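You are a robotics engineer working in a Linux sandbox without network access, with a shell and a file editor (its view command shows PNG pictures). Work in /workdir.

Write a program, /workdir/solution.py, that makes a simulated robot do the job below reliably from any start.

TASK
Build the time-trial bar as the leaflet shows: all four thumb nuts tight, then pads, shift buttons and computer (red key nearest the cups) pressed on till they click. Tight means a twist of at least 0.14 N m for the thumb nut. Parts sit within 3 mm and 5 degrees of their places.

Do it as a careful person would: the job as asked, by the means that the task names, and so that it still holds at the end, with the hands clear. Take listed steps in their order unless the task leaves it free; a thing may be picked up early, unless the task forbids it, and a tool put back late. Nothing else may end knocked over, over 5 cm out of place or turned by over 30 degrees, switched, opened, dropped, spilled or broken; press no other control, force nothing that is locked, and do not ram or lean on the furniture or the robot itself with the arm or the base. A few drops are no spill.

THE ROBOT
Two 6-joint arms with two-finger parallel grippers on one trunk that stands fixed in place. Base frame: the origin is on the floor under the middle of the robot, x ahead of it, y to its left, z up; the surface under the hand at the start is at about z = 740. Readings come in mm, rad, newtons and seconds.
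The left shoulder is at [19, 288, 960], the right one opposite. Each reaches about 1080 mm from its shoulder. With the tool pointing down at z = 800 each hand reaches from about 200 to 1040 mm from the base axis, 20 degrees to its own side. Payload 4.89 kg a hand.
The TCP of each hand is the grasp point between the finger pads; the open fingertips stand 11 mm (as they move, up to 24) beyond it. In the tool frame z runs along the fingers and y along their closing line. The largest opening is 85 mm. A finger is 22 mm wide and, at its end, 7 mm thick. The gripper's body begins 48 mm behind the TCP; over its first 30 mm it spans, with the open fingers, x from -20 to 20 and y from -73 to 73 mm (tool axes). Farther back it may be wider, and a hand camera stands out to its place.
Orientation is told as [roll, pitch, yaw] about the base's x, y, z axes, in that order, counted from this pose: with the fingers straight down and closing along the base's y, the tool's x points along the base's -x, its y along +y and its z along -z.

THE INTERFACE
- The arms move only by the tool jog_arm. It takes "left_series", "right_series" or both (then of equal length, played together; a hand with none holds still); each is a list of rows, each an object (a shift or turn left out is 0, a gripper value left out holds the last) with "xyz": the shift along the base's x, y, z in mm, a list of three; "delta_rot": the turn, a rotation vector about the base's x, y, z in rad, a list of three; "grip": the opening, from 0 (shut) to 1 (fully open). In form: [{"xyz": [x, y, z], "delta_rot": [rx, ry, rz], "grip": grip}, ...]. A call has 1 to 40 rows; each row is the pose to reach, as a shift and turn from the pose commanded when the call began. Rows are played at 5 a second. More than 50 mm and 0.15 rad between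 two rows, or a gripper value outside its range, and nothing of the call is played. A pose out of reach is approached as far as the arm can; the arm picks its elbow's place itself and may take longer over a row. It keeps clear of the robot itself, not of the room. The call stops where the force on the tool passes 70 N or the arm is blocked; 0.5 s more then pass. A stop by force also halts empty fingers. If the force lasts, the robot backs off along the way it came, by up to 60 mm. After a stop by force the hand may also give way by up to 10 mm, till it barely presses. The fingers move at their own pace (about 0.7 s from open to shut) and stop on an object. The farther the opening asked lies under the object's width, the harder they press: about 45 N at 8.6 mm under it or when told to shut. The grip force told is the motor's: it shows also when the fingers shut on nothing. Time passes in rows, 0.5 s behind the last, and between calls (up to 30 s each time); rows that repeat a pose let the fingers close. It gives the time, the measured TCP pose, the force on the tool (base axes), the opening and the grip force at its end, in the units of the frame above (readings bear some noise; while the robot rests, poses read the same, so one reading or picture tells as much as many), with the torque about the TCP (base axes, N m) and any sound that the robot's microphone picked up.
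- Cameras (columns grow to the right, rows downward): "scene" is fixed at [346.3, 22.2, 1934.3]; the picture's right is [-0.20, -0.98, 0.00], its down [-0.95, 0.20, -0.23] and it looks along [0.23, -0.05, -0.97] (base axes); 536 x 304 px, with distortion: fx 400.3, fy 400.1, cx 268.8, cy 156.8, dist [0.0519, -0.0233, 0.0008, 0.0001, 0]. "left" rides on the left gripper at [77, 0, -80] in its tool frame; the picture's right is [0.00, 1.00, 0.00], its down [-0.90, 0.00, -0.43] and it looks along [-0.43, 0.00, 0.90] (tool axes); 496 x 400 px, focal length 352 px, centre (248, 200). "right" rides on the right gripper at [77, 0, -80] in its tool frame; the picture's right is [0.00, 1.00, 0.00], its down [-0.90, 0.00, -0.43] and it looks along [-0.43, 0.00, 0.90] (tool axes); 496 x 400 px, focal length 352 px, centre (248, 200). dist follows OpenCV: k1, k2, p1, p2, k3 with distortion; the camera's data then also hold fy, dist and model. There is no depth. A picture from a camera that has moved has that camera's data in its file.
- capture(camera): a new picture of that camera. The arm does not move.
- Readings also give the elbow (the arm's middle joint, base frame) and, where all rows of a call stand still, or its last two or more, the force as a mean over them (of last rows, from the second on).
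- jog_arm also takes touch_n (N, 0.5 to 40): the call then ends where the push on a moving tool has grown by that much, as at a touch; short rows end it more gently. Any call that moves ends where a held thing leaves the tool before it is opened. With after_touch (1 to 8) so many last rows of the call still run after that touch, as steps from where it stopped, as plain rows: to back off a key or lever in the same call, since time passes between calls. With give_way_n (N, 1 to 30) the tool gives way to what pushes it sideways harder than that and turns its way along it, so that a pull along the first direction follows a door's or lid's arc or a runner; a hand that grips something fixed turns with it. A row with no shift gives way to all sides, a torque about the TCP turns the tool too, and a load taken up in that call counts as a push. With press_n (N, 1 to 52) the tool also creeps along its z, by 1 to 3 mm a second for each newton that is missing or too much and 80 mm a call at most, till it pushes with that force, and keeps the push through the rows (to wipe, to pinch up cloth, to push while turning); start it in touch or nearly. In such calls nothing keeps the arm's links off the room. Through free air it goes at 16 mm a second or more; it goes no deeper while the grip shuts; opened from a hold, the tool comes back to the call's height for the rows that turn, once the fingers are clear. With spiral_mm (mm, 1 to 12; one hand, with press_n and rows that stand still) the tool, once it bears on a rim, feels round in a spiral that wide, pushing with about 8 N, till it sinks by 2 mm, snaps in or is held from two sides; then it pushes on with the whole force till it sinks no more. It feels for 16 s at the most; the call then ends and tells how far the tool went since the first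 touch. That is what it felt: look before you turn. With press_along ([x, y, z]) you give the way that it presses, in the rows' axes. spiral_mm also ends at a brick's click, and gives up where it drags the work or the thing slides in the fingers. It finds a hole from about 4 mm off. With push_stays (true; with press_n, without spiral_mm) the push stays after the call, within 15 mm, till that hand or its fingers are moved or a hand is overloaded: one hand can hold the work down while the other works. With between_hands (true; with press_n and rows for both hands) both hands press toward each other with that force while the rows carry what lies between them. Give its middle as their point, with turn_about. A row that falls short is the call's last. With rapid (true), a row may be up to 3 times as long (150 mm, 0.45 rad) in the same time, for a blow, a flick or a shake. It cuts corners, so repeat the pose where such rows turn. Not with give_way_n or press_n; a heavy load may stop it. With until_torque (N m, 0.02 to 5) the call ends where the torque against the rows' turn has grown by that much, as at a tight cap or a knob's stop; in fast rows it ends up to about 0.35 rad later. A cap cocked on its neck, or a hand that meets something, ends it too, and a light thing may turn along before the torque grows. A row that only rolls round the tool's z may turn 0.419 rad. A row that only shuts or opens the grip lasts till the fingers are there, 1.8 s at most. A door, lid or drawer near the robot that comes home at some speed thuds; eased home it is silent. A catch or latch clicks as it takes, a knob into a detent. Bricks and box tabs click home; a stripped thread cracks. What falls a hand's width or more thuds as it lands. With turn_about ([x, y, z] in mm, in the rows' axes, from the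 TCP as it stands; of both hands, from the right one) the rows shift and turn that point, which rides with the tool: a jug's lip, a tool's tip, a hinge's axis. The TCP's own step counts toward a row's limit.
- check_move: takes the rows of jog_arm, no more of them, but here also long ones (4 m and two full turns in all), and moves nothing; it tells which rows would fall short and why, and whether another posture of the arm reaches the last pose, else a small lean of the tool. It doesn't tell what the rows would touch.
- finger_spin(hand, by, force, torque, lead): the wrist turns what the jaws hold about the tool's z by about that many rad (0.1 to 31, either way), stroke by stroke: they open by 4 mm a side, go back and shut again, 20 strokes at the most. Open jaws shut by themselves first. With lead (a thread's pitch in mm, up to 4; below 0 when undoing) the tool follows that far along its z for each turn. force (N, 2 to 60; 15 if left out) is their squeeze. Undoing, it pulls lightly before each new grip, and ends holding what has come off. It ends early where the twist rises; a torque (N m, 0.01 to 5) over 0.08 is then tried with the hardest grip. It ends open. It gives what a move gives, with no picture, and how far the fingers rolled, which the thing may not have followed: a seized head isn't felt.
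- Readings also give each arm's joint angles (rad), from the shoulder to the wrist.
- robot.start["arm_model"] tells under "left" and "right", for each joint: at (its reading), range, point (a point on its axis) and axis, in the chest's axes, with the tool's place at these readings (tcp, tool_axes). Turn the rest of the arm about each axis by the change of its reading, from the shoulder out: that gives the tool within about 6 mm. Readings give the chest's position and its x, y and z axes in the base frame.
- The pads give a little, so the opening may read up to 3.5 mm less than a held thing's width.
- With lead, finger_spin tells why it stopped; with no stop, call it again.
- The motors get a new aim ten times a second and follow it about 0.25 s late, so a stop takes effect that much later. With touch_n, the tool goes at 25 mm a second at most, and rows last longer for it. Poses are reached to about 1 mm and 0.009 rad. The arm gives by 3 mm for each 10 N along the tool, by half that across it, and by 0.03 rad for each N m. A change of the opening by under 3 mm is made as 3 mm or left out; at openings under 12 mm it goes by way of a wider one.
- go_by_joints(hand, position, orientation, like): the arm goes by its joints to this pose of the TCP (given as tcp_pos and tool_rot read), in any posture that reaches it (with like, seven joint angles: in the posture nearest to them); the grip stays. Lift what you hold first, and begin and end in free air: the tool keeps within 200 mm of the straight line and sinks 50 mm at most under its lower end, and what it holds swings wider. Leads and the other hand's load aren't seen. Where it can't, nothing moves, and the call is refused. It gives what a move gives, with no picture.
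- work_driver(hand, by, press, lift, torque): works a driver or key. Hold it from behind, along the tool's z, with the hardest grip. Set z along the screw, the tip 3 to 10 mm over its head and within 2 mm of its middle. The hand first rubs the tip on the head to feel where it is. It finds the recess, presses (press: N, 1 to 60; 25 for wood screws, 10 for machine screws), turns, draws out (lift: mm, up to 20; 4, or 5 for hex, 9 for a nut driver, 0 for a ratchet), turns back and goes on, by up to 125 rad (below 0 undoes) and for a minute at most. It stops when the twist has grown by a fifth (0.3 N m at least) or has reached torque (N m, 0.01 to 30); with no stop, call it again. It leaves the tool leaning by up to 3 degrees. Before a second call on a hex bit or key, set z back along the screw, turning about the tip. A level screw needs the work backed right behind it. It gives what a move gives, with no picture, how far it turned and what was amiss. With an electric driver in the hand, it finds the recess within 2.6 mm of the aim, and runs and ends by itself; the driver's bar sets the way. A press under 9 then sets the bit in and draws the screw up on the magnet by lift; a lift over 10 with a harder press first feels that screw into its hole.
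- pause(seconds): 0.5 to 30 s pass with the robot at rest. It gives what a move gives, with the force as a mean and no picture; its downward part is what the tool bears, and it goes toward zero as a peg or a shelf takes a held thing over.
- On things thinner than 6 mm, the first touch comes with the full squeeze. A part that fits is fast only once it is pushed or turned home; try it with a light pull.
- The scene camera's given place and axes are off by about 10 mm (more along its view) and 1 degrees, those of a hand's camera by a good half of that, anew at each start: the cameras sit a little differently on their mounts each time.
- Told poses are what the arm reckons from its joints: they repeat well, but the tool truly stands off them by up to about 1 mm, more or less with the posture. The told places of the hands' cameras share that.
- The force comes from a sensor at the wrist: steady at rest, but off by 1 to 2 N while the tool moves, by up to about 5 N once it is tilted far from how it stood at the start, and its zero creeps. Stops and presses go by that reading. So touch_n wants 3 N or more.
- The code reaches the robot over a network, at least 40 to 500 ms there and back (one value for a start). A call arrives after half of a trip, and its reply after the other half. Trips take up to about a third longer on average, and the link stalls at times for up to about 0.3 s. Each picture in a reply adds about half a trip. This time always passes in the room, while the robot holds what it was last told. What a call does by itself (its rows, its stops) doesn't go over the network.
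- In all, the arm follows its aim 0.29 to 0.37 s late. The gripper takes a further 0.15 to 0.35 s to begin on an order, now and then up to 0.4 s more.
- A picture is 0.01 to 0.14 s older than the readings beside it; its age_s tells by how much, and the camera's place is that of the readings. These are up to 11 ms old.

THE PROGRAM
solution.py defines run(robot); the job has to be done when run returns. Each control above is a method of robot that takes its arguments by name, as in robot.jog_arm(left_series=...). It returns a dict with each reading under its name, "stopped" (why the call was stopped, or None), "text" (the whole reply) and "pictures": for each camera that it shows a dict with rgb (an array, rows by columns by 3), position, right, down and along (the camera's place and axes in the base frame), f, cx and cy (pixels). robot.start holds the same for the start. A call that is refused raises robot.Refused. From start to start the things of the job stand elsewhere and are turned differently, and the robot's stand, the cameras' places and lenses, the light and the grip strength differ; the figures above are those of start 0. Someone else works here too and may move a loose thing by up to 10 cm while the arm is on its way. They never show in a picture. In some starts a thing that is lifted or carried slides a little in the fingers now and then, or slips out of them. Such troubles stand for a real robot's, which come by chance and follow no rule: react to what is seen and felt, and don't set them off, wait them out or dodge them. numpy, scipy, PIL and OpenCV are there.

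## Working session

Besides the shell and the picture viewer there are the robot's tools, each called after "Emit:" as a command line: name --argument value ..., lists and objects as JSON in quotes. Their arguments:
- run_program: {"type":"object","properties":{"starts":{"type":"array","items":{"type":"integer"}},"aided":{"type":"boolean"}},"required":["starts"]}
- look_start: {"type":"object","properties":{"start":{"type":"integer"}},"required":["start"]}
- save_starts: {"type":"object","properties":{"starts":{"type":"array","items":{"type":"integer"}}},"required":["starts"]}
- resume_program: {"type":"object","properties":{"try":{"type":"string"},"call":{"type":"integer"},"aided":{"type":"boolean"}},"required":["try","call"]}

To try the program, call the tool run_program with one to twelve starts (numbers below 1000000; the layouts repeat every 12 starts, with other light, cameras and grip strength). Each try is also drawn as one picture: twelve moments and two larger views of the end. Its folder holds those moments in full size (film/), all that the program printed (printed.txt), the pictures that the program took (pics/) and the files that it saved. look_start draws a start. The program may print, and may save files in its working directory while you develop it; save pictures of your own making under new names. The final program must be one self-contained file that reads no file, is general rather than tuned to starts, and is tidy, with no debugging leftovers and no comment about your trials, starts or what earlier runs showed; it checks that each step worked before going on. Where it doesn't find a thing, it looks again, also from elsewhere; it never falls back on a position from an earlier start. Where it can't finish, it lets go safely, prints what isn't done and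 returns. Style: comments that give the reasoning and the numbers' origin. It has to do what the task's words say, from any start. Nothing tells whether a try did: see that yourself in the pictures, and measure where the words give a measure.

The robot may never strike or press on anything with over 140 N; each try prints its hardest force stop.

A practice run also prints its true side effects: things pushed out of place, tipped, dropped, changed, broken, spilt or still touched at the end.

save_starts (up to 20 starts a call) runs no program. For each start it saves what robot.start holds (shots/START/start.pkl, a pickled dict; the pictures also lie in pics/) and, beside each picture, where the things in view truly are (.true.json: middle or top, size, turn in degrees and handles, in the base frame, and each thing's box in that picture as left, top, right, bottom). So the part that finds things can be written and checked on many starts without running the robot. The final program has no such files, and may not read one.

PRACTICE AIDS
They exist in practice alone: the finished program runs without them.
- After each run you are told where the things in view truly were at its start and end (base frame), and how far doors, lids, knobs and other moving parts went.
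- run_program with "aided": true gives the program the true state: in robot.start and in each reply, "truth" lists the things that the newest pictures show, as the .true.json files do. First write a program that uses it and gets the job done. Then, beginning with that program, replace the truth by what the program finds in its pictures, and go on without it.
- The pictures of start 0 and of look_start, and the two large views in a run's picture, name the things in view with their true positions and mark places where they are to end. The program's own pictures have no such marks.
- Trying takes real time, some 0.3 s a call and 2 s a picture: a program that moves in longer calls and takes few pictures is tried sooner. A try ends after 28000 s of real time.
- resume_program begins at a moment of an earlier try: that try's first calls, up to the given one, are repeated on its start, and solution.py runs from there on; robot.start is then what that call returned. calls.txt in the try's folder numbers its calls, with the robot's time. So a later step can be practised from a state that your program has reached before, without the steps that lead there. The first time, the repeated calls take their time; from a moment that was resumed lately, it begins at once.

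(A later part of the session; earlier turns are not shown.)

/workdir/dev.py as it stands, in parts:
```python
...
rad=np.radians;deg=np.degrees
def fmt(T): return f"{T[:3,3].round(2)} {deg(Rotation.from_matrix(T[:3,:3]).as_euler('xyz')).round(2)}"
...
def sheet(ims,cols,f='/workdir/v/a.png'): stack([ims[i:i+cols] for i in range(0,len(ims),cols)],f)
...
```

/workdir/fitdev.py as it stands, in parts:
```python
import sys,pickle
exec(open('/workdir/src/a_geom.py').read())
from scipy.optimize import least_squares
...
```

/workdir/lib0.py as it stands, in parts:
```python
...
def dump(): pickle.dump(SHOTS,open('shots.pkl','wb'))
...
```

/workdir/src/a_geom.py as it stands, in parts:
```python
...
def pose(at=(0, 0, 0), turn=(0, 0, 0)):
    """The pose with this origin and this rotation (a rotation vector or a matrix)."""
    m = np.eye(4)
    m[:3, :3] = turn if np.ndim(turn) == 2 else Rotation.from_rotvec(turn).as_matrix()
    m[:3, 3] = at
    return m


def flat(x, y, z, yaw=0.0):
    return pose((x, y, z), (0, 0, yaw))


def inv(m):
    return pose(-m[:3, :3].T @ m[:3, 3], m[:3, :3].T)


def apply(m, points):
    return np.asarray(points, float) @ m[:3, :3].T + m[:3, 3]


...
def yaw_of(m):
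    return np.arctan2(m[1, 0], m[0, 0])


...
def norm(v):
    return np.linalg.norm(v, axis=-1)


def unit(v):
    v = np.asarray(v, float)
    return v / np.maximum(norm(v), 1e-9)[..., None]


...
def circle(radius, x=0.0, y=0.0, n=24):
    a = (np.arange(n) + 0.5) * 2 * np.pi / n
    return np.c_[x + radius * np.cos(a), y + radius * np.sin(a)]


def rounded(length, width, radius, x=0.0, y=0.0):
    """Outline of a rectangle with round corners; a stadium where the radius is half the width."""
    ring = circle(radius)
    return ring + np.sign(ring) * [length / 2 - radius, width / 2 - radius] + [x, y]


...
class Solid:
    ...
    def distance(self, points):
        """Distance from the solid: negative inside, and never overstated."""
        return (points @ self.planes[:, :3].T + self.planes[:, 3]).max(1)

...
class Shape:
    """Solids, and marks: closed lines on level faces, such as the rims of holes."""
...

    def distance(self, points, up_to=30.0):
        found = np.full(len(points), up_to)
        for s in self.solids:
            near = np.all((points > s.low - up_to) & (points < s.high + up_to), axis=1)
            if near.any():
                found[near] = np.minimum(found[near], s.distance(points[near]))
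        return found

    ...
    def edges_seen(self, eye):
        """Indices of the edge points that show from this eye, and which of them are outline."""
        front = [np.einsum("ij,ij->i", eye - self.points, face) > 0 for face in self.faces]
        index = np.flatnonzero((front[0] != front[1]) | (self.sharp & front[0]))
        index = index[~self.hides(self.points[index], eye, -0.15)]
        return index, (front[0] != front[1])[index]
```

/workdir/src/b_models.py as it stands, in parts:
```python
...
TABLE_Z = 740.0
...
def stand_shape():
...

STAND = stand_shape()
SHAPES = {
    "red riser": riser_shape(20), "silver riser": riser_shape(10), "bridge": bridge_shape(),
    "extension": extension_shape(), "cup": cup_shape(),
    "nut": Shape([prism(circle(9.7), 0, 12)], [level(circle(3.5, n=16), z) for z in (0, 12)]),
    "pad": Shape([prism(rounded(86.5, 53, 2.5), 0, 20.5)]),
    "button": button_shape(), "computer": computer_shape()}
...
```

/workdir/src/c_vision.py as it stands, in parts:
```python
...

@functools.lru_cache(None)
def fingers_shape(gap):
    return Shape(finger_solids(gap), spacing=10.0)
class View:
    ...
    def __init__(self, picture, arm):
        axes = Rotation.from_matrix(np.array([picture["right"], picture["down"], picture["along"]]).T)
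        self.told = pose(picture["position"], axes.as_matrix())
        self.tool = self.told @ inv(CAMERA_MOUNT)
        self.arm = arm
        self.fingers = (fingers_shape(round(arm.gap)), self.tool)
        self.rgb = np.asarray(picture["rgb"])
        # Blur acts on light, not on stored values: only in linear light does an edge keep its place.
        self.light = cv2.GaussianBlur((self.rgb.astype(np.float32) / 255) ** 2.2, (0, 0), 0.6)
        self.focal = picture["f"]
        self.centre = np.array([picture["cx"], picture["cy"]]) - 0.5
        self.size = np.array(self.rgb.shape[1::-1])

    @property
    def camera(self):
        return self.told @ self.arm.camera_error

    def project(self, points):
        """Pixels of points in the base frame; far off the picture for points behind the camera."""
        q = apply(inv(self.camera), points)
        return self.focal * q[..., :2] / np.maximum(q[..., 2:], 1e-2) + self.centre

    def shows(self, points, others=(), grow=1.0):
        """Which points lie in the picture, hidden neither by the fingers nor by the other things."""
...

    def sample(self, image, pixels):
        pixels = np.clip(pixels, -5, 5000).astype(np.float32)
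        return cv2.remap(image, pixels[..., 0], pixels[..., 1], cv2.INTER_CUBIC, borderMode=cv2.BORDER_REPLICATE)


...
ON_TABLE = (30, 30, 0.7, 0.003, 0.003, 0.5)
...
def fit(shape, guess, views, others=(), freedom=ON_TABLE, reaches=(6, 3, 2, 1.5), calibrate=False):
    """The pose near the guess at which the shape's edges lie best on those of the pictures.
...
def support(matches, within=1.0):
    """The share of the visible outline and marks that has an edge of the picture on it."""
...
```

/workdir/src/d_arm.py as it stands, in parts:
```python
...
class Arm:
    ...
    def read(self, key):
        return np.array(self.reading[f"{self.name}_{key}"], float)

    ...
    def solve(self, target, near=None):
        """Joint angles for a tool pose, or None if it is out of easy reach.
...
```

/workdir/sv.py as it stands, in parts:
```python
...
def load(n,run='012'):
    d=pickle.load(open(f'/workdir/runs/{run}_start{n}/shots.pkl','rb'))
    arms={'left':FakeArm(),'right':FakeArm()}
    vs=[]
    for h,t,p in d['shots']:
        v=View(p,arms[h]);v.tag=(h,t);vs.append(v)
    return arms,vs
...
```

View /workdir/v/a.png

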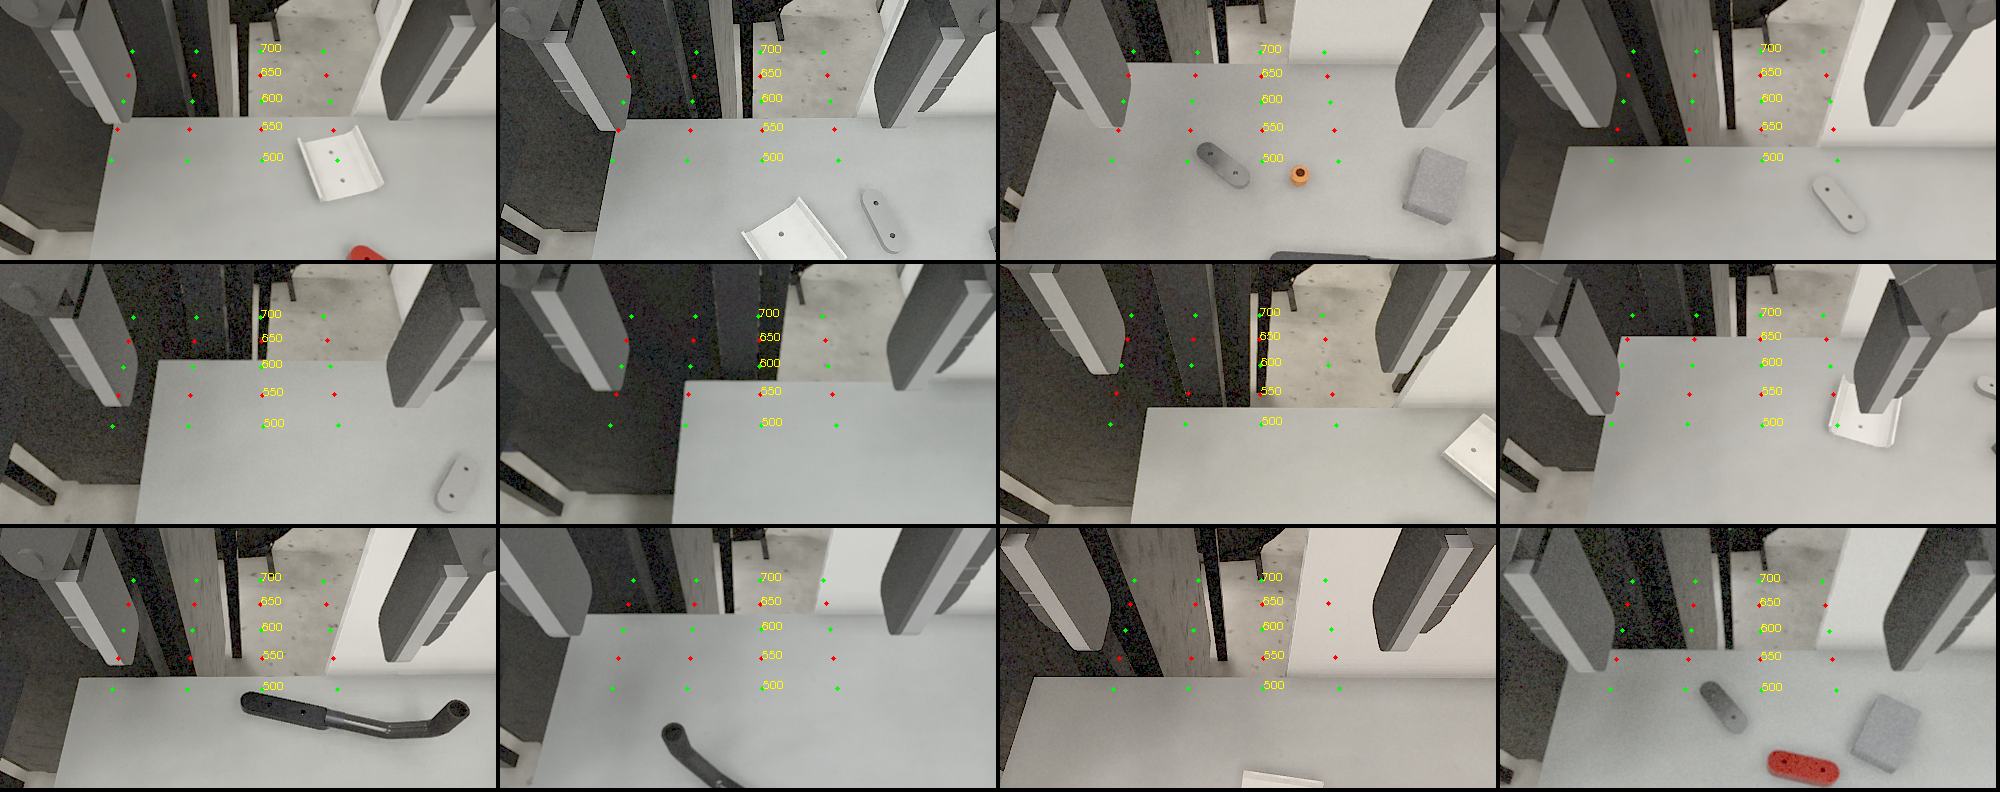

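```bash
cd /workdir; python3 - <<'E'
from sv import *
arms,vs=load(1,'013')
s=pickle.load(open('runs/007_start1/s2.pkl','rb'))
for k in arms: arms[k].camera_error=s['err'][k]
V={v.tag:v for v in vs}
def ray(tag,u,w):
    v=V[tag];p=v.size-1-np.array([u,w]);d=np.r_[(p-v.centre)/v.focal,1];C=v.camera;return C[:3,3],unit(C[:3,:3]@d)
def tri(*o):
    A=np.zeros((3,3));b=np.zeros(3)
    for t in o:
        c,d=ray(*t);M=np.eye(3)-np.outer(d,d);A+=M;b+=M@c
    return np.linalg.solve(A,b)
def on(tag,u,w,axis,val):
    c,d=ray(tag,u,w);return c+d*(val-c[axis])/d[axis]
l=lambda i:('left',i);r=lambda i:('right',i)
print('post right edge at rail top',tri((l(1),208,234),(l(3),79,234),(l(4),421,242)))
print('post left edge',tri((l(1),172,234),(l(3),36,234),(l(4),376,238)))
print('board top front',tri((l(1),376,248),(l(3),237,250),(l(5),143,254),(l(0),396,5)))
print('board top back',on(l(5),366,224,1,567),'corner',on(l(5),366,350,2,740),'table corner',on(l(0),162,177,2,740),'board foot',on(l(0),354,174,2,740))
print('rail far',on(l(5),318,218,1,620),on(l(5),318,218,1,590))
print('leaflet2 top left',tri((r(2),80,205),(r(3),313,197)),'leaflet1 top right',on(r(3),177,197,1,-245))
print('leaflet2 top right',on(r(2),272,171,2,985),'bottom right',on(r(2),323,303,2,740), 'base back left',on(r(2),88,347,2,740))
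print('hub top',tri((r(0),122,108),(r(1),116,348),(r(2),399,311)))
ims=[]
arms,v2=load(1)
for t in (('left',12),('left',5),('left',6),('right',12),('right',5),('right',4)):
    v=[v for v in v2 if v.tag==t][0];ims.append(cv2.resize(v.rgb[::-1,::-1,::-1],None,fx=1.3,fy=1.3))
sheet(ims,3)
E
```

```text
post right edge at rail top [ 390.68  609.4  1025.6 ]
post left edge [ 336.2   594.87 1029.04]
board top front [ 631.39  579.05 1009.55]
board top back [1089.32  567.   1009.36] corner [1091.83  562.65  740.  ] table corner [292.98 561.97 740.  ] board foot [632.6  566.55 740.  ]
rail far [1005.    620.   1023.17] [ 974.81  590.   1029.07]
leaflet2 top left [1040.65 -508.13 1005.92] leaflet1 top right [1274.14 -245.    947.24]
leaflet2 top right [ 1107.72 -1009.14   985.  ] bottom right [ 882.8  -917.03  740.  ] base back left [1097.5  -511.15  740.  ]
hub top [ 653.65 -699.97  917.77]
```

View /workdir/v/a.png

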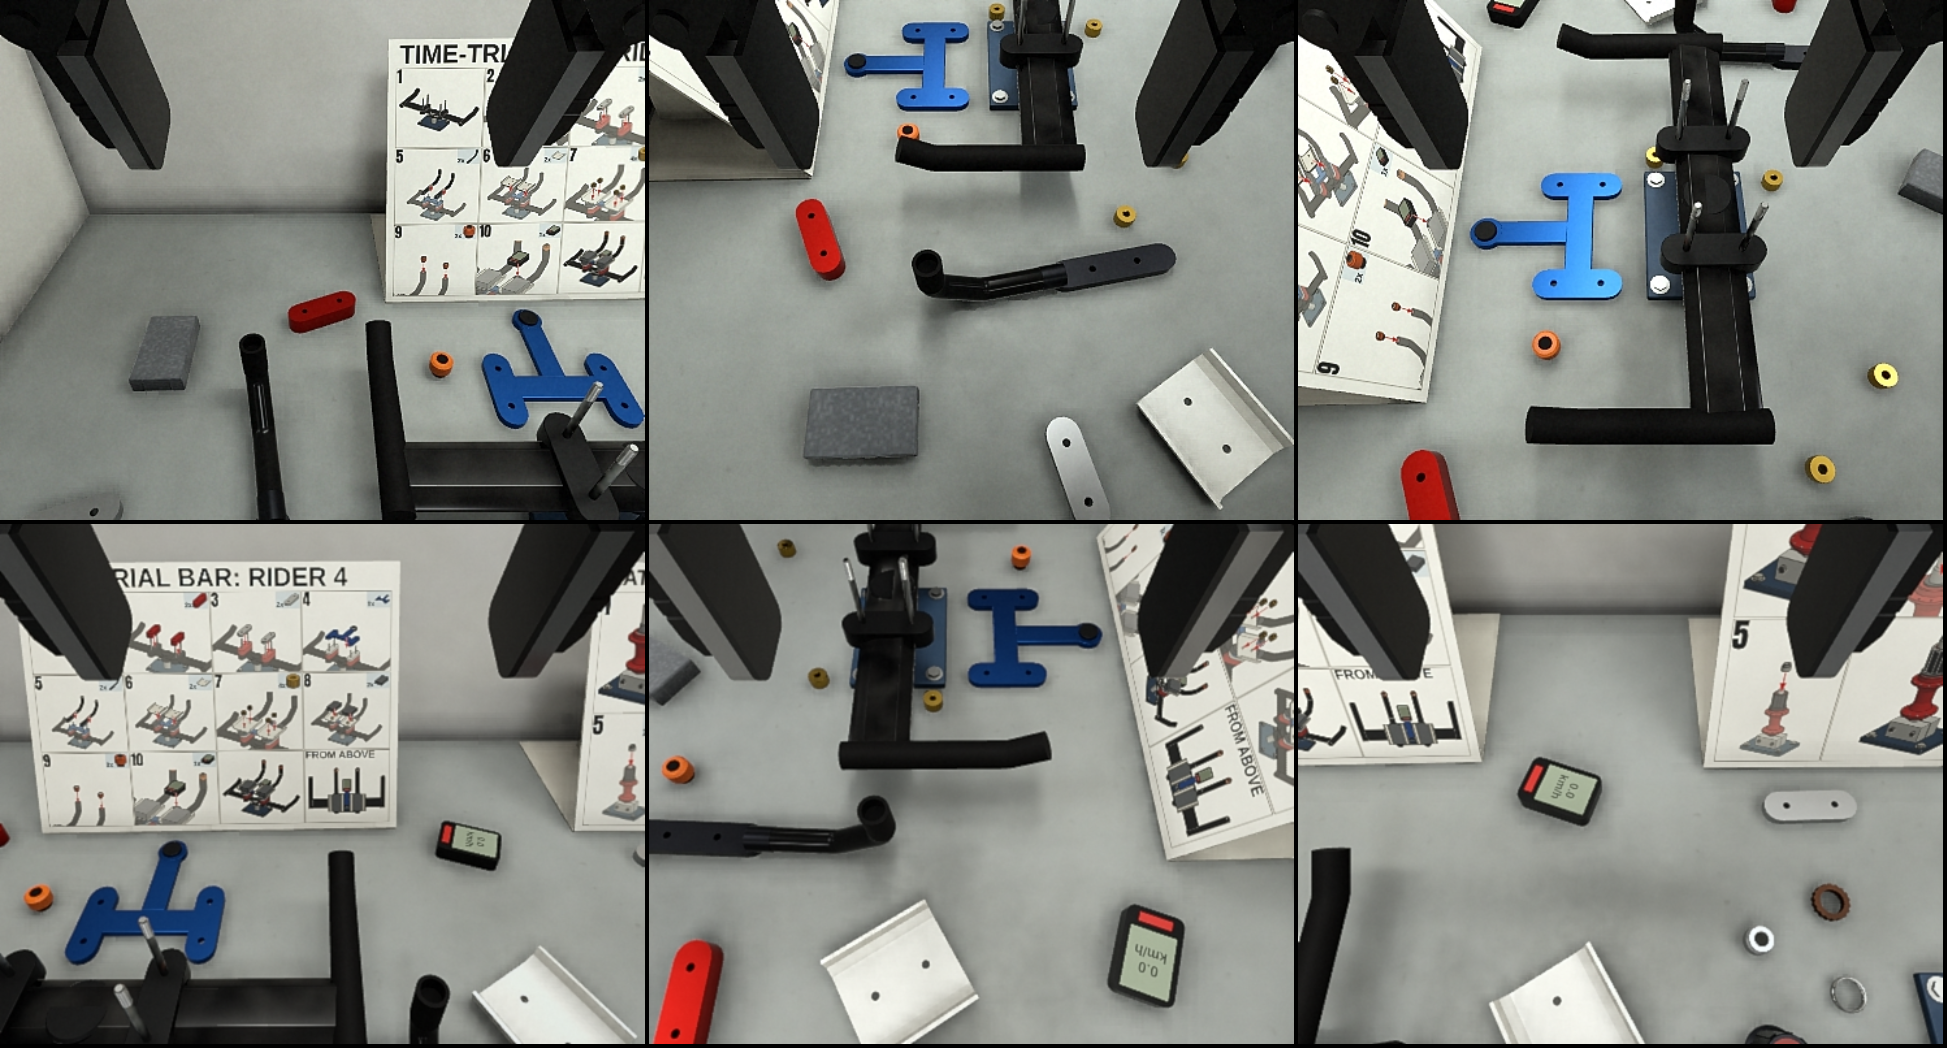

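```bash
cd /workdir; python3 - <<'E'
s=open('src/c_vision.py').read()
s=s.replace('''    def sample(self, image, pixels):''','''    def clear_of(self, things):
        """A mask of the pixels that show neither the fingers nor any of these things."""
        mask = np.ones(self.rgb.shape[:2], np.uint8)
        for shape, where in (self.fingers, *things):
            to_camera = inv(self.camera) @ where
            for solid in shape.solids:
                q = apply(to_camera, solid.corners)
                if (q[:, 2] > 5).any():
                    pixels = self.focal * q[:, :2] / np.maximum(q[:, 2:], 5) + self.centre
                    cv2.fillConvexPoly(mask, cv2.convexHull(pixels.round().astype(np.int32)), 0)
        return cv2.erode(mask, np.ones((7, 7)), borderValue=0).astype(np.float32)

    @functools.cached_property
    def tone(self):
        """The picture with the grey of the table, which fills most of it, scaled to 1."""
        image = self.light ** (1 / 2.2)
        bright = image[200:][image[200:].mean(2) > 0.12]
        return image / np.median(bright, axis=0) if len(bright) else image

    def tint(self, colour):
        """How well each pixel has this colour, from 0 to 1."""
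        hue, saturation, value = cv2.split(cv2.cvtColor(self.tone, cv2.COLOR_RGB2HSV))
        if colour in HUES:
            middle, half_width = HUES[colour]
            off = abs((hue - middle + 180) % 360 - 180)
            return ramp(off, half_width + 6, half_width) * ramp(saturation, 0.2, 0.35) * ramp(value, 0.1, 0.2)
        low, high = GREYS[colour]
        return ramp(value, low - 0.12, low) * ramp(value, high + 0.12, high) * ramp(saturation * value, 0.25, 0.15)

    def sample(self, image, pixels):''')
s=s.replace('''@functools.lru_cache(None)
def fingers_shape''','''# Hue and its tolerance in degrees; brightness against the table's. Gloss and shade shift both a lot.
HUES = {"red": (0, 9), "orange": (20, 9), "yellow": (46, 11), "blue": (214, 14)}
GREYS = {"black": (0, 0.5), "dark": (0.35, 0.92), "silver": (0.55, 9), "white": (1.0, 9), "any": (0, 9)}


def ramp(value, zero, one):
    return np.clip((value - zero) / (one - zero), 0, 1)


@functools.lru_cache(None)
def fingers_shape''')
open('src/c_vision.py','w').write(s)
s=open('src/b_models.py').read()
s=s.replace('''STAND = stand_shape()
''','''def leaflet_shape():
    """A board that leans back over a base sheet; the origin is the middle of its lower edge."""
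    profile = [(0, 0), (0, 2), (152, 266), (155, 264), (200, 0)]
    return Shape([[(x, y, z) for x, z in profile for y in (-205, 205)]], spacing=12.0)


STAND, LEAFLET = stand_shape(), leaflet_shape()
''')
s=s.replace("circle(9.7), 0, 12)], [","circle(10), 0, 12)], [").replace("rounded(86.5, 53, 2.5)","rounded(87.4, 53.6, 2.5)")
open('src/b_models.py','w').write(s)
E
cat > src/e_find.py <<'E'


# ---------------------------------------------------------------------------------------------
# Finding: pictures are laid onto level planes, where a shape's outline is slid over them
# ---------------------------------------------------------------------------------------------

CELL, LEVEL, DIRECTIONS = 2.5, 5.0, 8       # mm across, mm in height, bins of edge direction


def outline_from_above(shape, rest):
    """Rows (x, y, z, direction) along the shape's outline and marks, and points (x, y, z) on its top."""
    corners = apply(rest, shape.corners)
    eye = apply(inv(rest), np.r_[corners[:, :2].mean(0), 5000])
    index, is_outline = shape.edges_seen(eye)
    tangents = shape.tangents[index] @ rest[:3, :3].T
    keep = (is_outline | shape.is_mark[index]) & (abs(tangents[:, 2]) < 0.9)
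    edges = np.c_[apply(rest, shape.points[index]), np.arctan2(tangents[:, 1], tangents[:, 0])][keep]
    chance = shape.lengths[index][keep]
    random = np.random.default_rng(0)
    edges = edges[random.choice(len(edges), min(60, len(edges)), replace=False, p=chance / chance.sum())]
    inside = random.uniform(corners.min(0), corners.max(0), (4000, 3))
    inside = inside[shape.distance(apply(inv(rest), inside), 1.0) < -1]
    return edges, inside[:20]


class TableMap:
    """What several views show together of a rectangle of the table and of the space above it."""

    def __init__(self, views, known, low, high):
        self.low = np.array(low, float)
        self.size = tuple(np.ceil((np.array(high) - low) / CELL).astype(int))
        self.views = [(view, view.clear_of(known)) for view in views]
        self.warps, self.edges, self.tints = (functools.cache(f) for f in (self.warps, self.edges, self.tints))

    def warps(self, height):
        """For each view: a function that lays an image onto this level, and each cell's weight."""
        cells = np.array([[0, CELL, self.low[0]], [CELL, 0, self.low[1]], [0, 0, TABLE_Z + height], [0, 0, 1]])
        found = []
        for view, clear in self.views:
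            to_camera = (inv(view.camera) @ cells)[:3]
            lens = np.array([[view.focal, 0, view.centre[0]], [0, view.focal, view.centre[1]], [0, 0, 1]])
            lay = functools.partial(cv2.warpPerspective, M=lens @ to_camera, dsize=self.size[::-1],
                                    flags=cv2.INTER_LINEAR | cv2.WARP_INVERSE_MAP)
            rows, columns = (i.astype(np.float32) for i in np.ogrid[:self.size[0], :self.size[1]])
            a, b, c = to_camera[2].astype(np.float32)
            depth = a * columns + b * rows + c
            # Near views count more, as they show more.
            weight = lay(clear) * (depth > 20) / np.maximum(depth / 300, 1) ** 3
            if weight.any():
                found.append((view, lay, weight))
        return found

    def mean(self, height, feature, channels=()):
        total, weights = np.zeros(channels + self.size, np.float32), np.full(self.size, 0.02, np.float32)
        for view, lay, weight in self.warps(height):
            total += weight * feature(view, lay)
            weights += weight
        return total / weights

    def edges(self, height):
        """For each direction, how clearly the views agree on an edge that runs that way."""
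        def doubled_angle(view, lay):
            image = lay(np.log(view.tone + 0.15))
            dx, dy = (cv2.Sobel(image, -1, *order, scale=1 / 8) for order in ((0, 1), (1, 0)))
            add = np.ones((1, 3), np.float32)
            a, b = cv2.transform(dy * dy - dx * dx, add), cv2.transform(-2 * dx * dy, add)
            return np.array([a, b]) / (np.hypot(a, b) + 0.003)    # half weight at 3 % a cell: above soft shadows
        a, b = self.mean(height, doubled_angle, (2,))
        angles = 2 * np.pi * np.arange(DIRECTIONS, dtype=np.float32) / DIRECTIONS
        return [cv2.GaussianBlur(np.maximum(a * np.cos(t) + b * np.sin(t), 0), (0, 0), 0.6) for t in angles]

    def tints(self, height, colour):
        return self.mean(height, lambda view, lay: lay(view.tint(colour)))

    def along(self, images, points, yaw):
        """The mean over these points, each in its own image, for every place of the origin."""
        total = np.zeros(self.size, np.float32)
        for image, shift in zip(images, (apply(flat(0, 0, 0, yaw), points)[:, :2] / CELL).round().astype(int)):
            if np.all(abs(shift) < self.size):
                target = tuple(slice(max(0, -s), n - max(0, s)) for s, n in zip(shift, self.size))
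                total[target] += image[tuple(slice(max(0, s), n - max(0, -s)) for s, n in zip(shift, self.size))]
        return total / len(points)

    def search(self, shape, rest, colour, yaws, count):
        """The poses on the table at which outline and colour suit the shape best."""
        edges, inside = outline_from_above(shape, rest)
        step = LEVEL if edges[:, 2].max() < 100 else 4 * LEVEL
        fields = [self.edges(step * round(z / step)) for z in edges[:, 2]]
        tints = [self.tints(2 * step * round(z / step / 2), colour) for z in inside[:, 2]]
        best, best_yaw = np.zeros(self.size, np.float32), np.zeros(self.size)
        for yaw in yaws:
            bins = ((edges[:, 3] + yaw) / np.pi * DIRECTIONS).round().astype(int) % DIRECTIONS
            score = self.along([f[k] for f, k in zip(fields, bins)], edges[:, :3], yaw) * self.along(tints, inside, yaw)
            best_yaw[score > best] = yaw
            np.maximum(best, score, out=best)
        peaks = np.argwhere((best == cv2.dilate(best, np.ones((9, 9)))) & (best > 0.05))
        peaks = sorted(map(tuple, peaks), key=lambda cell: -best[cell])[:count]
        return [(float(best[cell]), flat(*(self.low + CELL * np.array(cell)), TABLE_Z, best_yaw[cell]) @ rest) for cell in peaks]
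E
cat > t20.py <<'E'
from sv import *
cal={}
for n in range(12):
    arms,vs=load(n);t0=time.time()
    use=[v for v in vs if v.tag[1] in (1,2,6,8)]
    M=TableMap(use,[],(250,-500),(1100,500))
    c=M.search(STAND,np.eye(4),'black',rad(np.arange(-30,31,3)),3)
    print(n,[(round(s,2),T[:2,3].round().tolist(),round(deg(yaw_of(T)))) for s,T in c],round(time.time()-t0,1))
    cal[n]={}
    for k,a in arms.items():
        V=[v for v in vs if v.tag[0]==k and v.tag[1] in ('start',1,2,5,6,7,8,11,12)]
        S,m=fit(STAND,c[0][1],V,freedom=(30,30,1,.002,.002,.3),reaches=(20,14,10,6,4,3,2,1.5,1.5),calibrate=True)
        print('  ',k,fmt(S),fmt(a.camera_error),round(support(m),2),round(time.time()-t0,1));cal[n][k]=(S,a.camera_error)
pickle.dump(cal,open('cal12.pkl','wb'))
E
python3 t20.py
```

```text
0 [(0.4, [650.0, -38.0], 0), (0.21, [648.0, 10.0], 3), (0.19, [648.0, -110.0], -3)] 0.4
   left [649.51 -35.09 740.03] [ 0.04 -0.03  0.05] [ 4.35 -3.25 -5.02] [-0.01 -0.16  0.55] 0.85 0.7
   right [650.07 -34.09 740.17] [ 0.1  -0.03  0.04] [0.37 3.67 3.53] [0.05 0.14 0.02] 0.86 1.1
1 [(0.39, [648.0, -40.0], 0), (0.19, [648.0, 25.0], 3), (0.17, [648.0, 55.0], 6)] 0.4
   left [650.19 -37.44 740.79] [-0.05 -0.05 -0.01] [ 1.59  0.27 -5.75] [0.51 0.24 0.35] 0.94 0.8
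   right [651.57 -35.82 739.67] [-0.1  -0.08 -0.  ] [-1.99 -1.35  8.79] [-0.17 -0.33  0.43] 0.85 1.2
2 [(0.39, [540.0, 60.0], 0), (0.21, [540.0, 122.0], 6), (0.21, [548.0, 105.0], 9)] 0.4
   left [549.89  65.34 739.98] [ 0.01  0.1  -0.1 ] [2.96 1.4  4.19] [ 0.49  0.62 -0.18] 0.88 0.8
   right [550.28  65.37 740.43] [ 0.02  0.09 -0.02] [-1.02  4.49  0.37] [-0.5   0.63  0.48] 0.76 1.1
3 [(0.36, [598.0, -85.0], 0), (0.14, [582.0, -165.0], 0), (0.14, [602.0, -202.0], 9)] 0.4
   left [600.17 -87.48 740.87] [-0.04  0.03 -0.13] [-2.04 -0.97 -2.95] [ 0.41 -0.31  0.03] 0.83 0.7
   right [602.6  -84.38 740.31] [ 0.12 -0.09 -0.02] [-1.27  4.22  5.68] [0.   0.08 0.04] 0.73 1.1
4 [(0.35, [695.0, 15.0], 0), (0.2, [285.0, 70.0], 3), (0.19, [288.0, 38.0], 0)] 0.4
   left [699.39  13.89 740.51] [-0.07 -0.08 -0.06] [ 3.72  3.6  -2.23] [-0.03  0.28 -0.46] 0.83 0.7
   right [699.88  14.12 740.83] [-0.03 -0.07 -0.02] [ 2.79 -1.32  5.98] [ 0.52  0.2  -0.07] 0.83 1.1
5 [(0.35, [755.0, -40.0], 0), (0.21, [770.0, 2.0], 9), (0.18, [342.0, 118.0], 0)] 0.4
   left [750.88 -35.46 739.56] [ 0.04 -0.01 -0.04] [2.72 0.28 1.59] [ 0.35  0.05 -0.22] 0.78 0.7
   right [751.2  -33.55 742.01] [ 0.02 -0.15  0.11] [0.83 1.83 2.47] [ 0.2   0.64 -0.36] 0.85 1.2
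6 [(0.29, [688.0, -80.0], 0), (0.28, [700.0, -75.0], 0), (0.27, [688.0, -95.0], 0)] 0.4
   left [701.63 -85.59 740.29] [-0.01 -0.15 -0.03] [-0.68 -6.89 -1.71] [0.13 0.5  0.06] 0.91 0.8
   right [700.11 -84.7  740.95] [ 0.02 -0.05  0.01] [-6.48 -4.11  1.94] [-0.3  -0.64 -0.32] 0.79 1.2
7 [(0.34, [650.0, 70.0], 0), (0.29, [650.0, 90.0], 3), (0.24, [648.0, 118.0], 0)] 0.4
   left [649.98  65.78 740.94] [ 0.01 -0.16 -0.1 ] [ -2.72   4.38 -10.74] [-0.33 -0.42  0.09] 0.87 0.8
   right [649.72  64.09 739.33] [-0.03  0.05 -0.09] [3.42 3.32 4.3 ] [-0.22 -0.08 -0.48] 0.85 1.2
8 [(0.39, [595.0, -82.0], 0), (0.23, [595.0, -135.0], 0), (0.22, [600.0, -158.0], 6)] 0.3
   left [599.38 -84.93 740.73] [0.03 0.1  0.04] [ 2.14  1.18 -8.03] [0.38 0.78 0.36] 0.93 0.7
   right [599.08 -84.61 739.39] [0.09 0.15 0.05] [-0.81  4.76  4.24] [ 0.58 -0.4   0.39] 0.87 1.1
9 [(0.39, [598.0, 22.0], 0), (0.2, [600.0, -60.0], 9), (0.19, [592.0, 75.0], 3)] 0.3
   left [599.46  13.91 740.51] [ 0.05  0.07 -0.06] [-3.27 -2.85 13.89] [ 0.12 -0.13  0.17] 0.83 0.7
   right [600.18  14.8  740.56] [0.03 0.15 0.01] [ 0.23 -4.79 -1.78] [ 0.45 -0.05  0.37] 0.87 1.1
10 [(0.42, [548.0, -85.0], 0), (0.32, [548.0, -108.0], 0), (0.18, [548.0, -215.0], 0)] 0.3
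   left [549.22 -86.54 740.46] [-0.03  0.1  -0.07] [-3.29 -0.64  3.27] [-0.01  0.35 -0.29] 0.88 0.6
   right [550.77 -85.69 740.18] [-0.04  0.04  0.03] [-1.04 -3.81 -0.87] [ 0.03 -0.14  0.28] 0.72 1.0
11 [(0.37, [595.0, -28.0], 0), (0.2, [595.0, 32.0], 0), (0.14, [585.0, -122.0], -3)] 0.3
   left [600.57 -35.27 739.79] [-0.01  0.04 -0.03] [1.37 5.73 6.35] [ 0.23 -0.55  0.13] 0.82 0.7
   right [600.11 -34.91 740.  ] [-0.03  0.13  0.02] [-5.9   0.48  7.07] [-0.52 -0.43 -0.42] 0.83 1.1
```

```bash
cd /workdir; cat >> src/e_find.py <<'E'


def seen_share(view, shape, where, others):
    """How much of the shape's surface is in the picture and not hidden by other things."""
    return view.shows(apply(where, shape.points[::1 + len(shape.points) // 40]), others).mean()


def best_views(views, shape, where, others, count):
    worth = [seen_share(v, shape, where, others) / norm(v.camera[:3, 3] - where[:3, 3]) for v in views]
    return [views[i] for i in np.argsort(worth)[::-1][:count] if worth[i] > 0]


def colour_share(views, shape, where, colour, others):
    """How well the pixels that the shape would cover have its colour."""
    tints = []
    for view in views:
        points = apply(where, shape.inside)
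        pixels = view.project(points[view.shows(points, others, 2.0)])
        if len(pixels):
            tints += view.sample(view.tint(colour), pixels[None])[0].tolist()
    return np.sum(tints) / max(len(tints), 5)


def examine(shape, colour, guess, views, others, freedom=ON_TABLE, reaches=(6, 4, 2.5, 1.5)):
    """Fits a shape near the guess. Returns how credible it is there, from 0 to 1, and its pose."""
    views = best_views(views, shape, guess, others, 4)
    where, matches = fit(shape, guess, views, others, freedom, reaches)
    return support(matches, 1.3) * min(1.0, colour_share(views, shape, where, colour, others) / 0.7), where
E
python3 - <<'E'
s=open('/workdir/src/e_find.py').read()
s=s.replace('''    random = np.random.default_rng(0)
    edges = edges[random.choice(len(edges), min(60, len(edges)), replace=False, p=chance / chance.sum())]
    inside = random.uniform(corners.min(0), corners.max(0), (4000, 3))
    inside = inside[shape.distance(apply(inv(rest), inside), 1.0) < -1]
    return edges, inside[:20]
''','''    some = np.random.default_rng(0).choice(len(edges), min(60, len(edges)), replace=False, p=chance / chance.sum())
    return edges[some], apply(rest, shape.inside[:20])
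''')
s=s.replace("and points (x, y, z) on its top","and points (x, y, z) in it")
open('/workdir/src/e_find.py','w').write(s)
s=open('/workdir/src/a_geom.py').read()
s=s.replace('''    def distance(self, points, up_to=30.0):''','''    @functools.cached_property
    def inside(self):
        """Some points spread through the shape."""
        points = np.random.default_rng(0).uniform(self.corners.min(0), self.corners.max(0), (5000, 3))
        return points[self.distance(points, 1.0) < -1][:40]

    def distance(self, points, up_to=30.0):''')
open('/workdir/src/a_geom.py','w').write(s)
s=open('/workdir/src/c_vision.py').read()
s=s.replace("        self.size = np.array(self.rgb.shape[1::-1])\n","        self.size = np.array(self.rgb.shape[1::-1])\n        self.tint = functools.cache(self.tint)\n")
open('/workdir/src/c_vision.py','w').write(s)
E
cat > t21.py <<'E'
from sv import *
import sys
cal=pickle.load(open('cal12.pkl','rb'))
K={'red riser':('red',180,2),'silver riser':('silver',180,2),'bridge':('blue',360,1),'extension':('black',360,2),'cup':('white',180,2),'nut':('yellow',0,4),'pad':('dark',180,2),'button':('orange',0,2),'computer':('any',360,1)}
res={}
for n in map(int,sys.argv[1:]):
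    arms,vs=load(n);t0=time.time()
    for k in arms: arms[k].camera_error=cal[n][k][1]
    S=cal[n]['left'][0];known=[(STAND,S)]
    M=TableMap(vs,known,(S[0,3]+150,-1100),(1250,700))
    c=M.search(LEAFLET,np.eye(4),'white',rad(np.arange(-9,10,1.5)),6)
    out=[]
    for s,T in c:
        q,T2=examine(LEAFLET,'white',T,vs,known,reaches=(12,8,4,2));out.append((round(s,2),round(q,2),(T2[:2,3]-S[:2,3]).round().tolist(),round(deg(yaw_of(T2)),1)))
    print(n,out,round(time.time()-t0,1))
E
python3 t21.py 0 1 2 3 4 5 6 7 8 9 10 11
```

```text
0 [(0.34, np.float64(0.91), [247.0, 46.0], np.float64(0.4)), (0.26, np.float64(0.32), [244.0, -265.0], np.float64(-0.6)), (0.22, np.float64(0.45), [263.0, 46.0], np.float64(1.0)), (0.22, np.float64(0.41), [245.0, 145.0], np.float64(-0.2)), (0.22, np.float64(0.36), [245.0, -64.0], np.float64(0.8)), (0.21, np.float64(0.35), [243.0, 243.0], np.float64(0.7))] 2.1
1 [(0.34, np.float64(0.65), [243.0, -53.0], np.float64(0.9)), (0.27, np.float64(0.13), [225.0, 361.0], np.float64(4.5)), (0.24, np.float64(0.5), [244.0, -8.0], np.float64(0.9)), (0.23, np.float64(0.63), [246.0, 17.0], np.float64(1.0)), (0.22, np.float64(0.56), [246.0, 56.0], np.float64(1.2)), (0.22, np.float64(0.45), [245.0, -83.0], np.float64(1.0))] 2.2
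2 [(0.35, np.float64(0.71), [228.0, 10.0], np.float64(1.6)), (0.3, np.float64(0.93), [238.0, -675.0], np.float64(-0.1)), (0.23, np.float64(0.13), [235.0, -266.0], np.float64(0.5)), (0.22, np.float64(0.35), [225.0, 80.0], np.float64(1.5)), (0.22, np.float64(0.58), [234.0, -88.0], np.float64(1.4)), (0.22, np.float64(0.26), [228.0, -36.0], np.float64(1.6))] 2.8
3 [(0.34, np.float64(0.65), [240.0, -3.0], np.float64(-0.1)), (0.25, np.float64(0.22), [245.0, 206.0], np.float64(-1.6)), (0.24, np.float64(0.43), [241.0, 108.0], np.float64(-0.0)), (0.24, np.float64(0.4), [238.0, 43.0], np.float64(0.0)), (0.22, np.float64(0.31), [238.0, 68.0], np.float64(-0.2)), (0.22, np.float64(0.35), [241.0, 138.0], np.float64(-0.0))] 2.6
4 [(0.37, np.float64(0.83), [245.0, 1.0], np.float64(1.5)), (0.26, np.float64(0.31), [241.0, 110.0], np.float64(0.7)), (0.25, np.float64(0.28), [240.0, 210.0], np.float64(0.9)), (0.24, np.float64(0.5), [242.0, 68.0], np.float64(1.1)), (0.23, np.float64(0.39), [242.0, 181.0], np.float64(1.3)), (0.23, np.float64(0.45), [242.0, 171.0], np.float64(1.6))] 1.6
5 [(0.4, np.float64(0.52), [252.0, -38.0], np.float64(-0.8)), (0.27, np.float64(0.37), [254.0, -48.0], np.float64(-0.4)), (0.25, np.float64(0.4), [250.0, -98.0], np.float64(-0.3)), (0.25, np.float64(0.43), [241.0, 71.0], np.float64(-0.3)), (0.24, np.float64(0.34), [254.0, 45.0], np.float64(0.1)), (0.24, np.float64(0.47), [240.0, 67.0], np.float64(-0.4))] 0.9
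6 [(0.36, np.float64(0.6), [239.0, -5.0], np.float64(-0.1)), (0.25, np.float64(0.43), [238.0, 65.0], np.float64(-0.1)), (0.24, np.float64(0.42), [238.0, 41.0], np.float64(-0.1)), (0.23, np.float64(0.39), [239.0, -104.0], np.float64(0.4)), (0.22, np.float64(0.52), [240.0, -31.0], np.float64(-0.3)), (0.22, np.float64(0.41), [238.0, 105.0], np.float64(-0.1))] 1.2
7 [(0.35, np.float64(0.57), [238.0, -8.0], np.float64(-0.1)), (0.26, np.float64(0.37), [238.0, 63.0], np.float64(-0.2)), (0.24, np.float64(0.83), [236.0, -676.0], np.float64(-0.1)), (0.23, np.float64(0.32), [240.0, 204.0], np.float64(-0.5)), (0.23, np.float64(0.23), [238.0, -417.0], np.float64(-0.1)), (0.23, np.float64(0.39), [239.0, 102.0], np.float64(-0.2))] 1.4
8 [(0.35, np.float64(0.78), [245.0, -18.0], np.float64(-0.8)), (0.25, np.float64(0.57), [245.0, 27.0], np.float64(-0.9)), (0.22, np.float64(0.38), [246.0, 93.0], np.float64(-0.9)), (0.22, np.float64(0.3), [248.0, 193.0], np.float64(-1.3)), (0.21, np.float64(0.46), [252.0, 147.0], np.float64(-0.9)), (0.21, np.float64(0.21), [251.0, 222.0], np.float64(-1.3))] 1.6
9 [(0.37, np.float64(0.95), [245.0, 10.0], np.float64(0.4)), (0.25, np.float64(0.43), [242.0, 109.0], np.float64(-0.3)), (0.25, np.float64(0.31), [241.0, -99.0], np.float64(0.4)), (0.23, np.float64(0.56), [244.0, 64.0], np.float64(0.3)), (0.23, np.float64(0.62), [244.0, 44.0], np.float64(0.2)), (0.22, np.float64(0.4), [242.0, -264.0], np.float64(-1.4))] 1.5
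10 [(0.4, np.float64(0.65), [243.0, 3.0], np.float64(-0.2)), (0.28, np.float64(0.23), [238.0, -37.0], np.float64(0.1)), (0.28, np.float64(0.54), [239.0, 106.0], np.float64(0.1)), (0.26, np.float64(0.33), [240.0, 204.0], np.float64(0.1)), (0.25, np.float64(0.19), [238.0, 53.0], np.float64(0.1)), (0.25, np.float64(0.39), [240.0, 165.0], np.float64(-0.0))] 1.8
11 [(0.32, np.float64(0.61), [230.0, 36.0], np.float64(0.8)), (0.22, np.float64(0.25), [230.0, -73.0], np.float64(1.0)), (0.22, np.float64(0.3), [320.0, 37.0], np.float64(0.9)), (0.21, np.float64(0.28), [228.0, 71.0], np.float64(0.8)), (0.21, np.float64(0.57), [233.0, -34.0], np.float64(0.7)), (0.21, np.float64(0.56), [233.0, -9.0], np.float64(0.7))] 1.6
```

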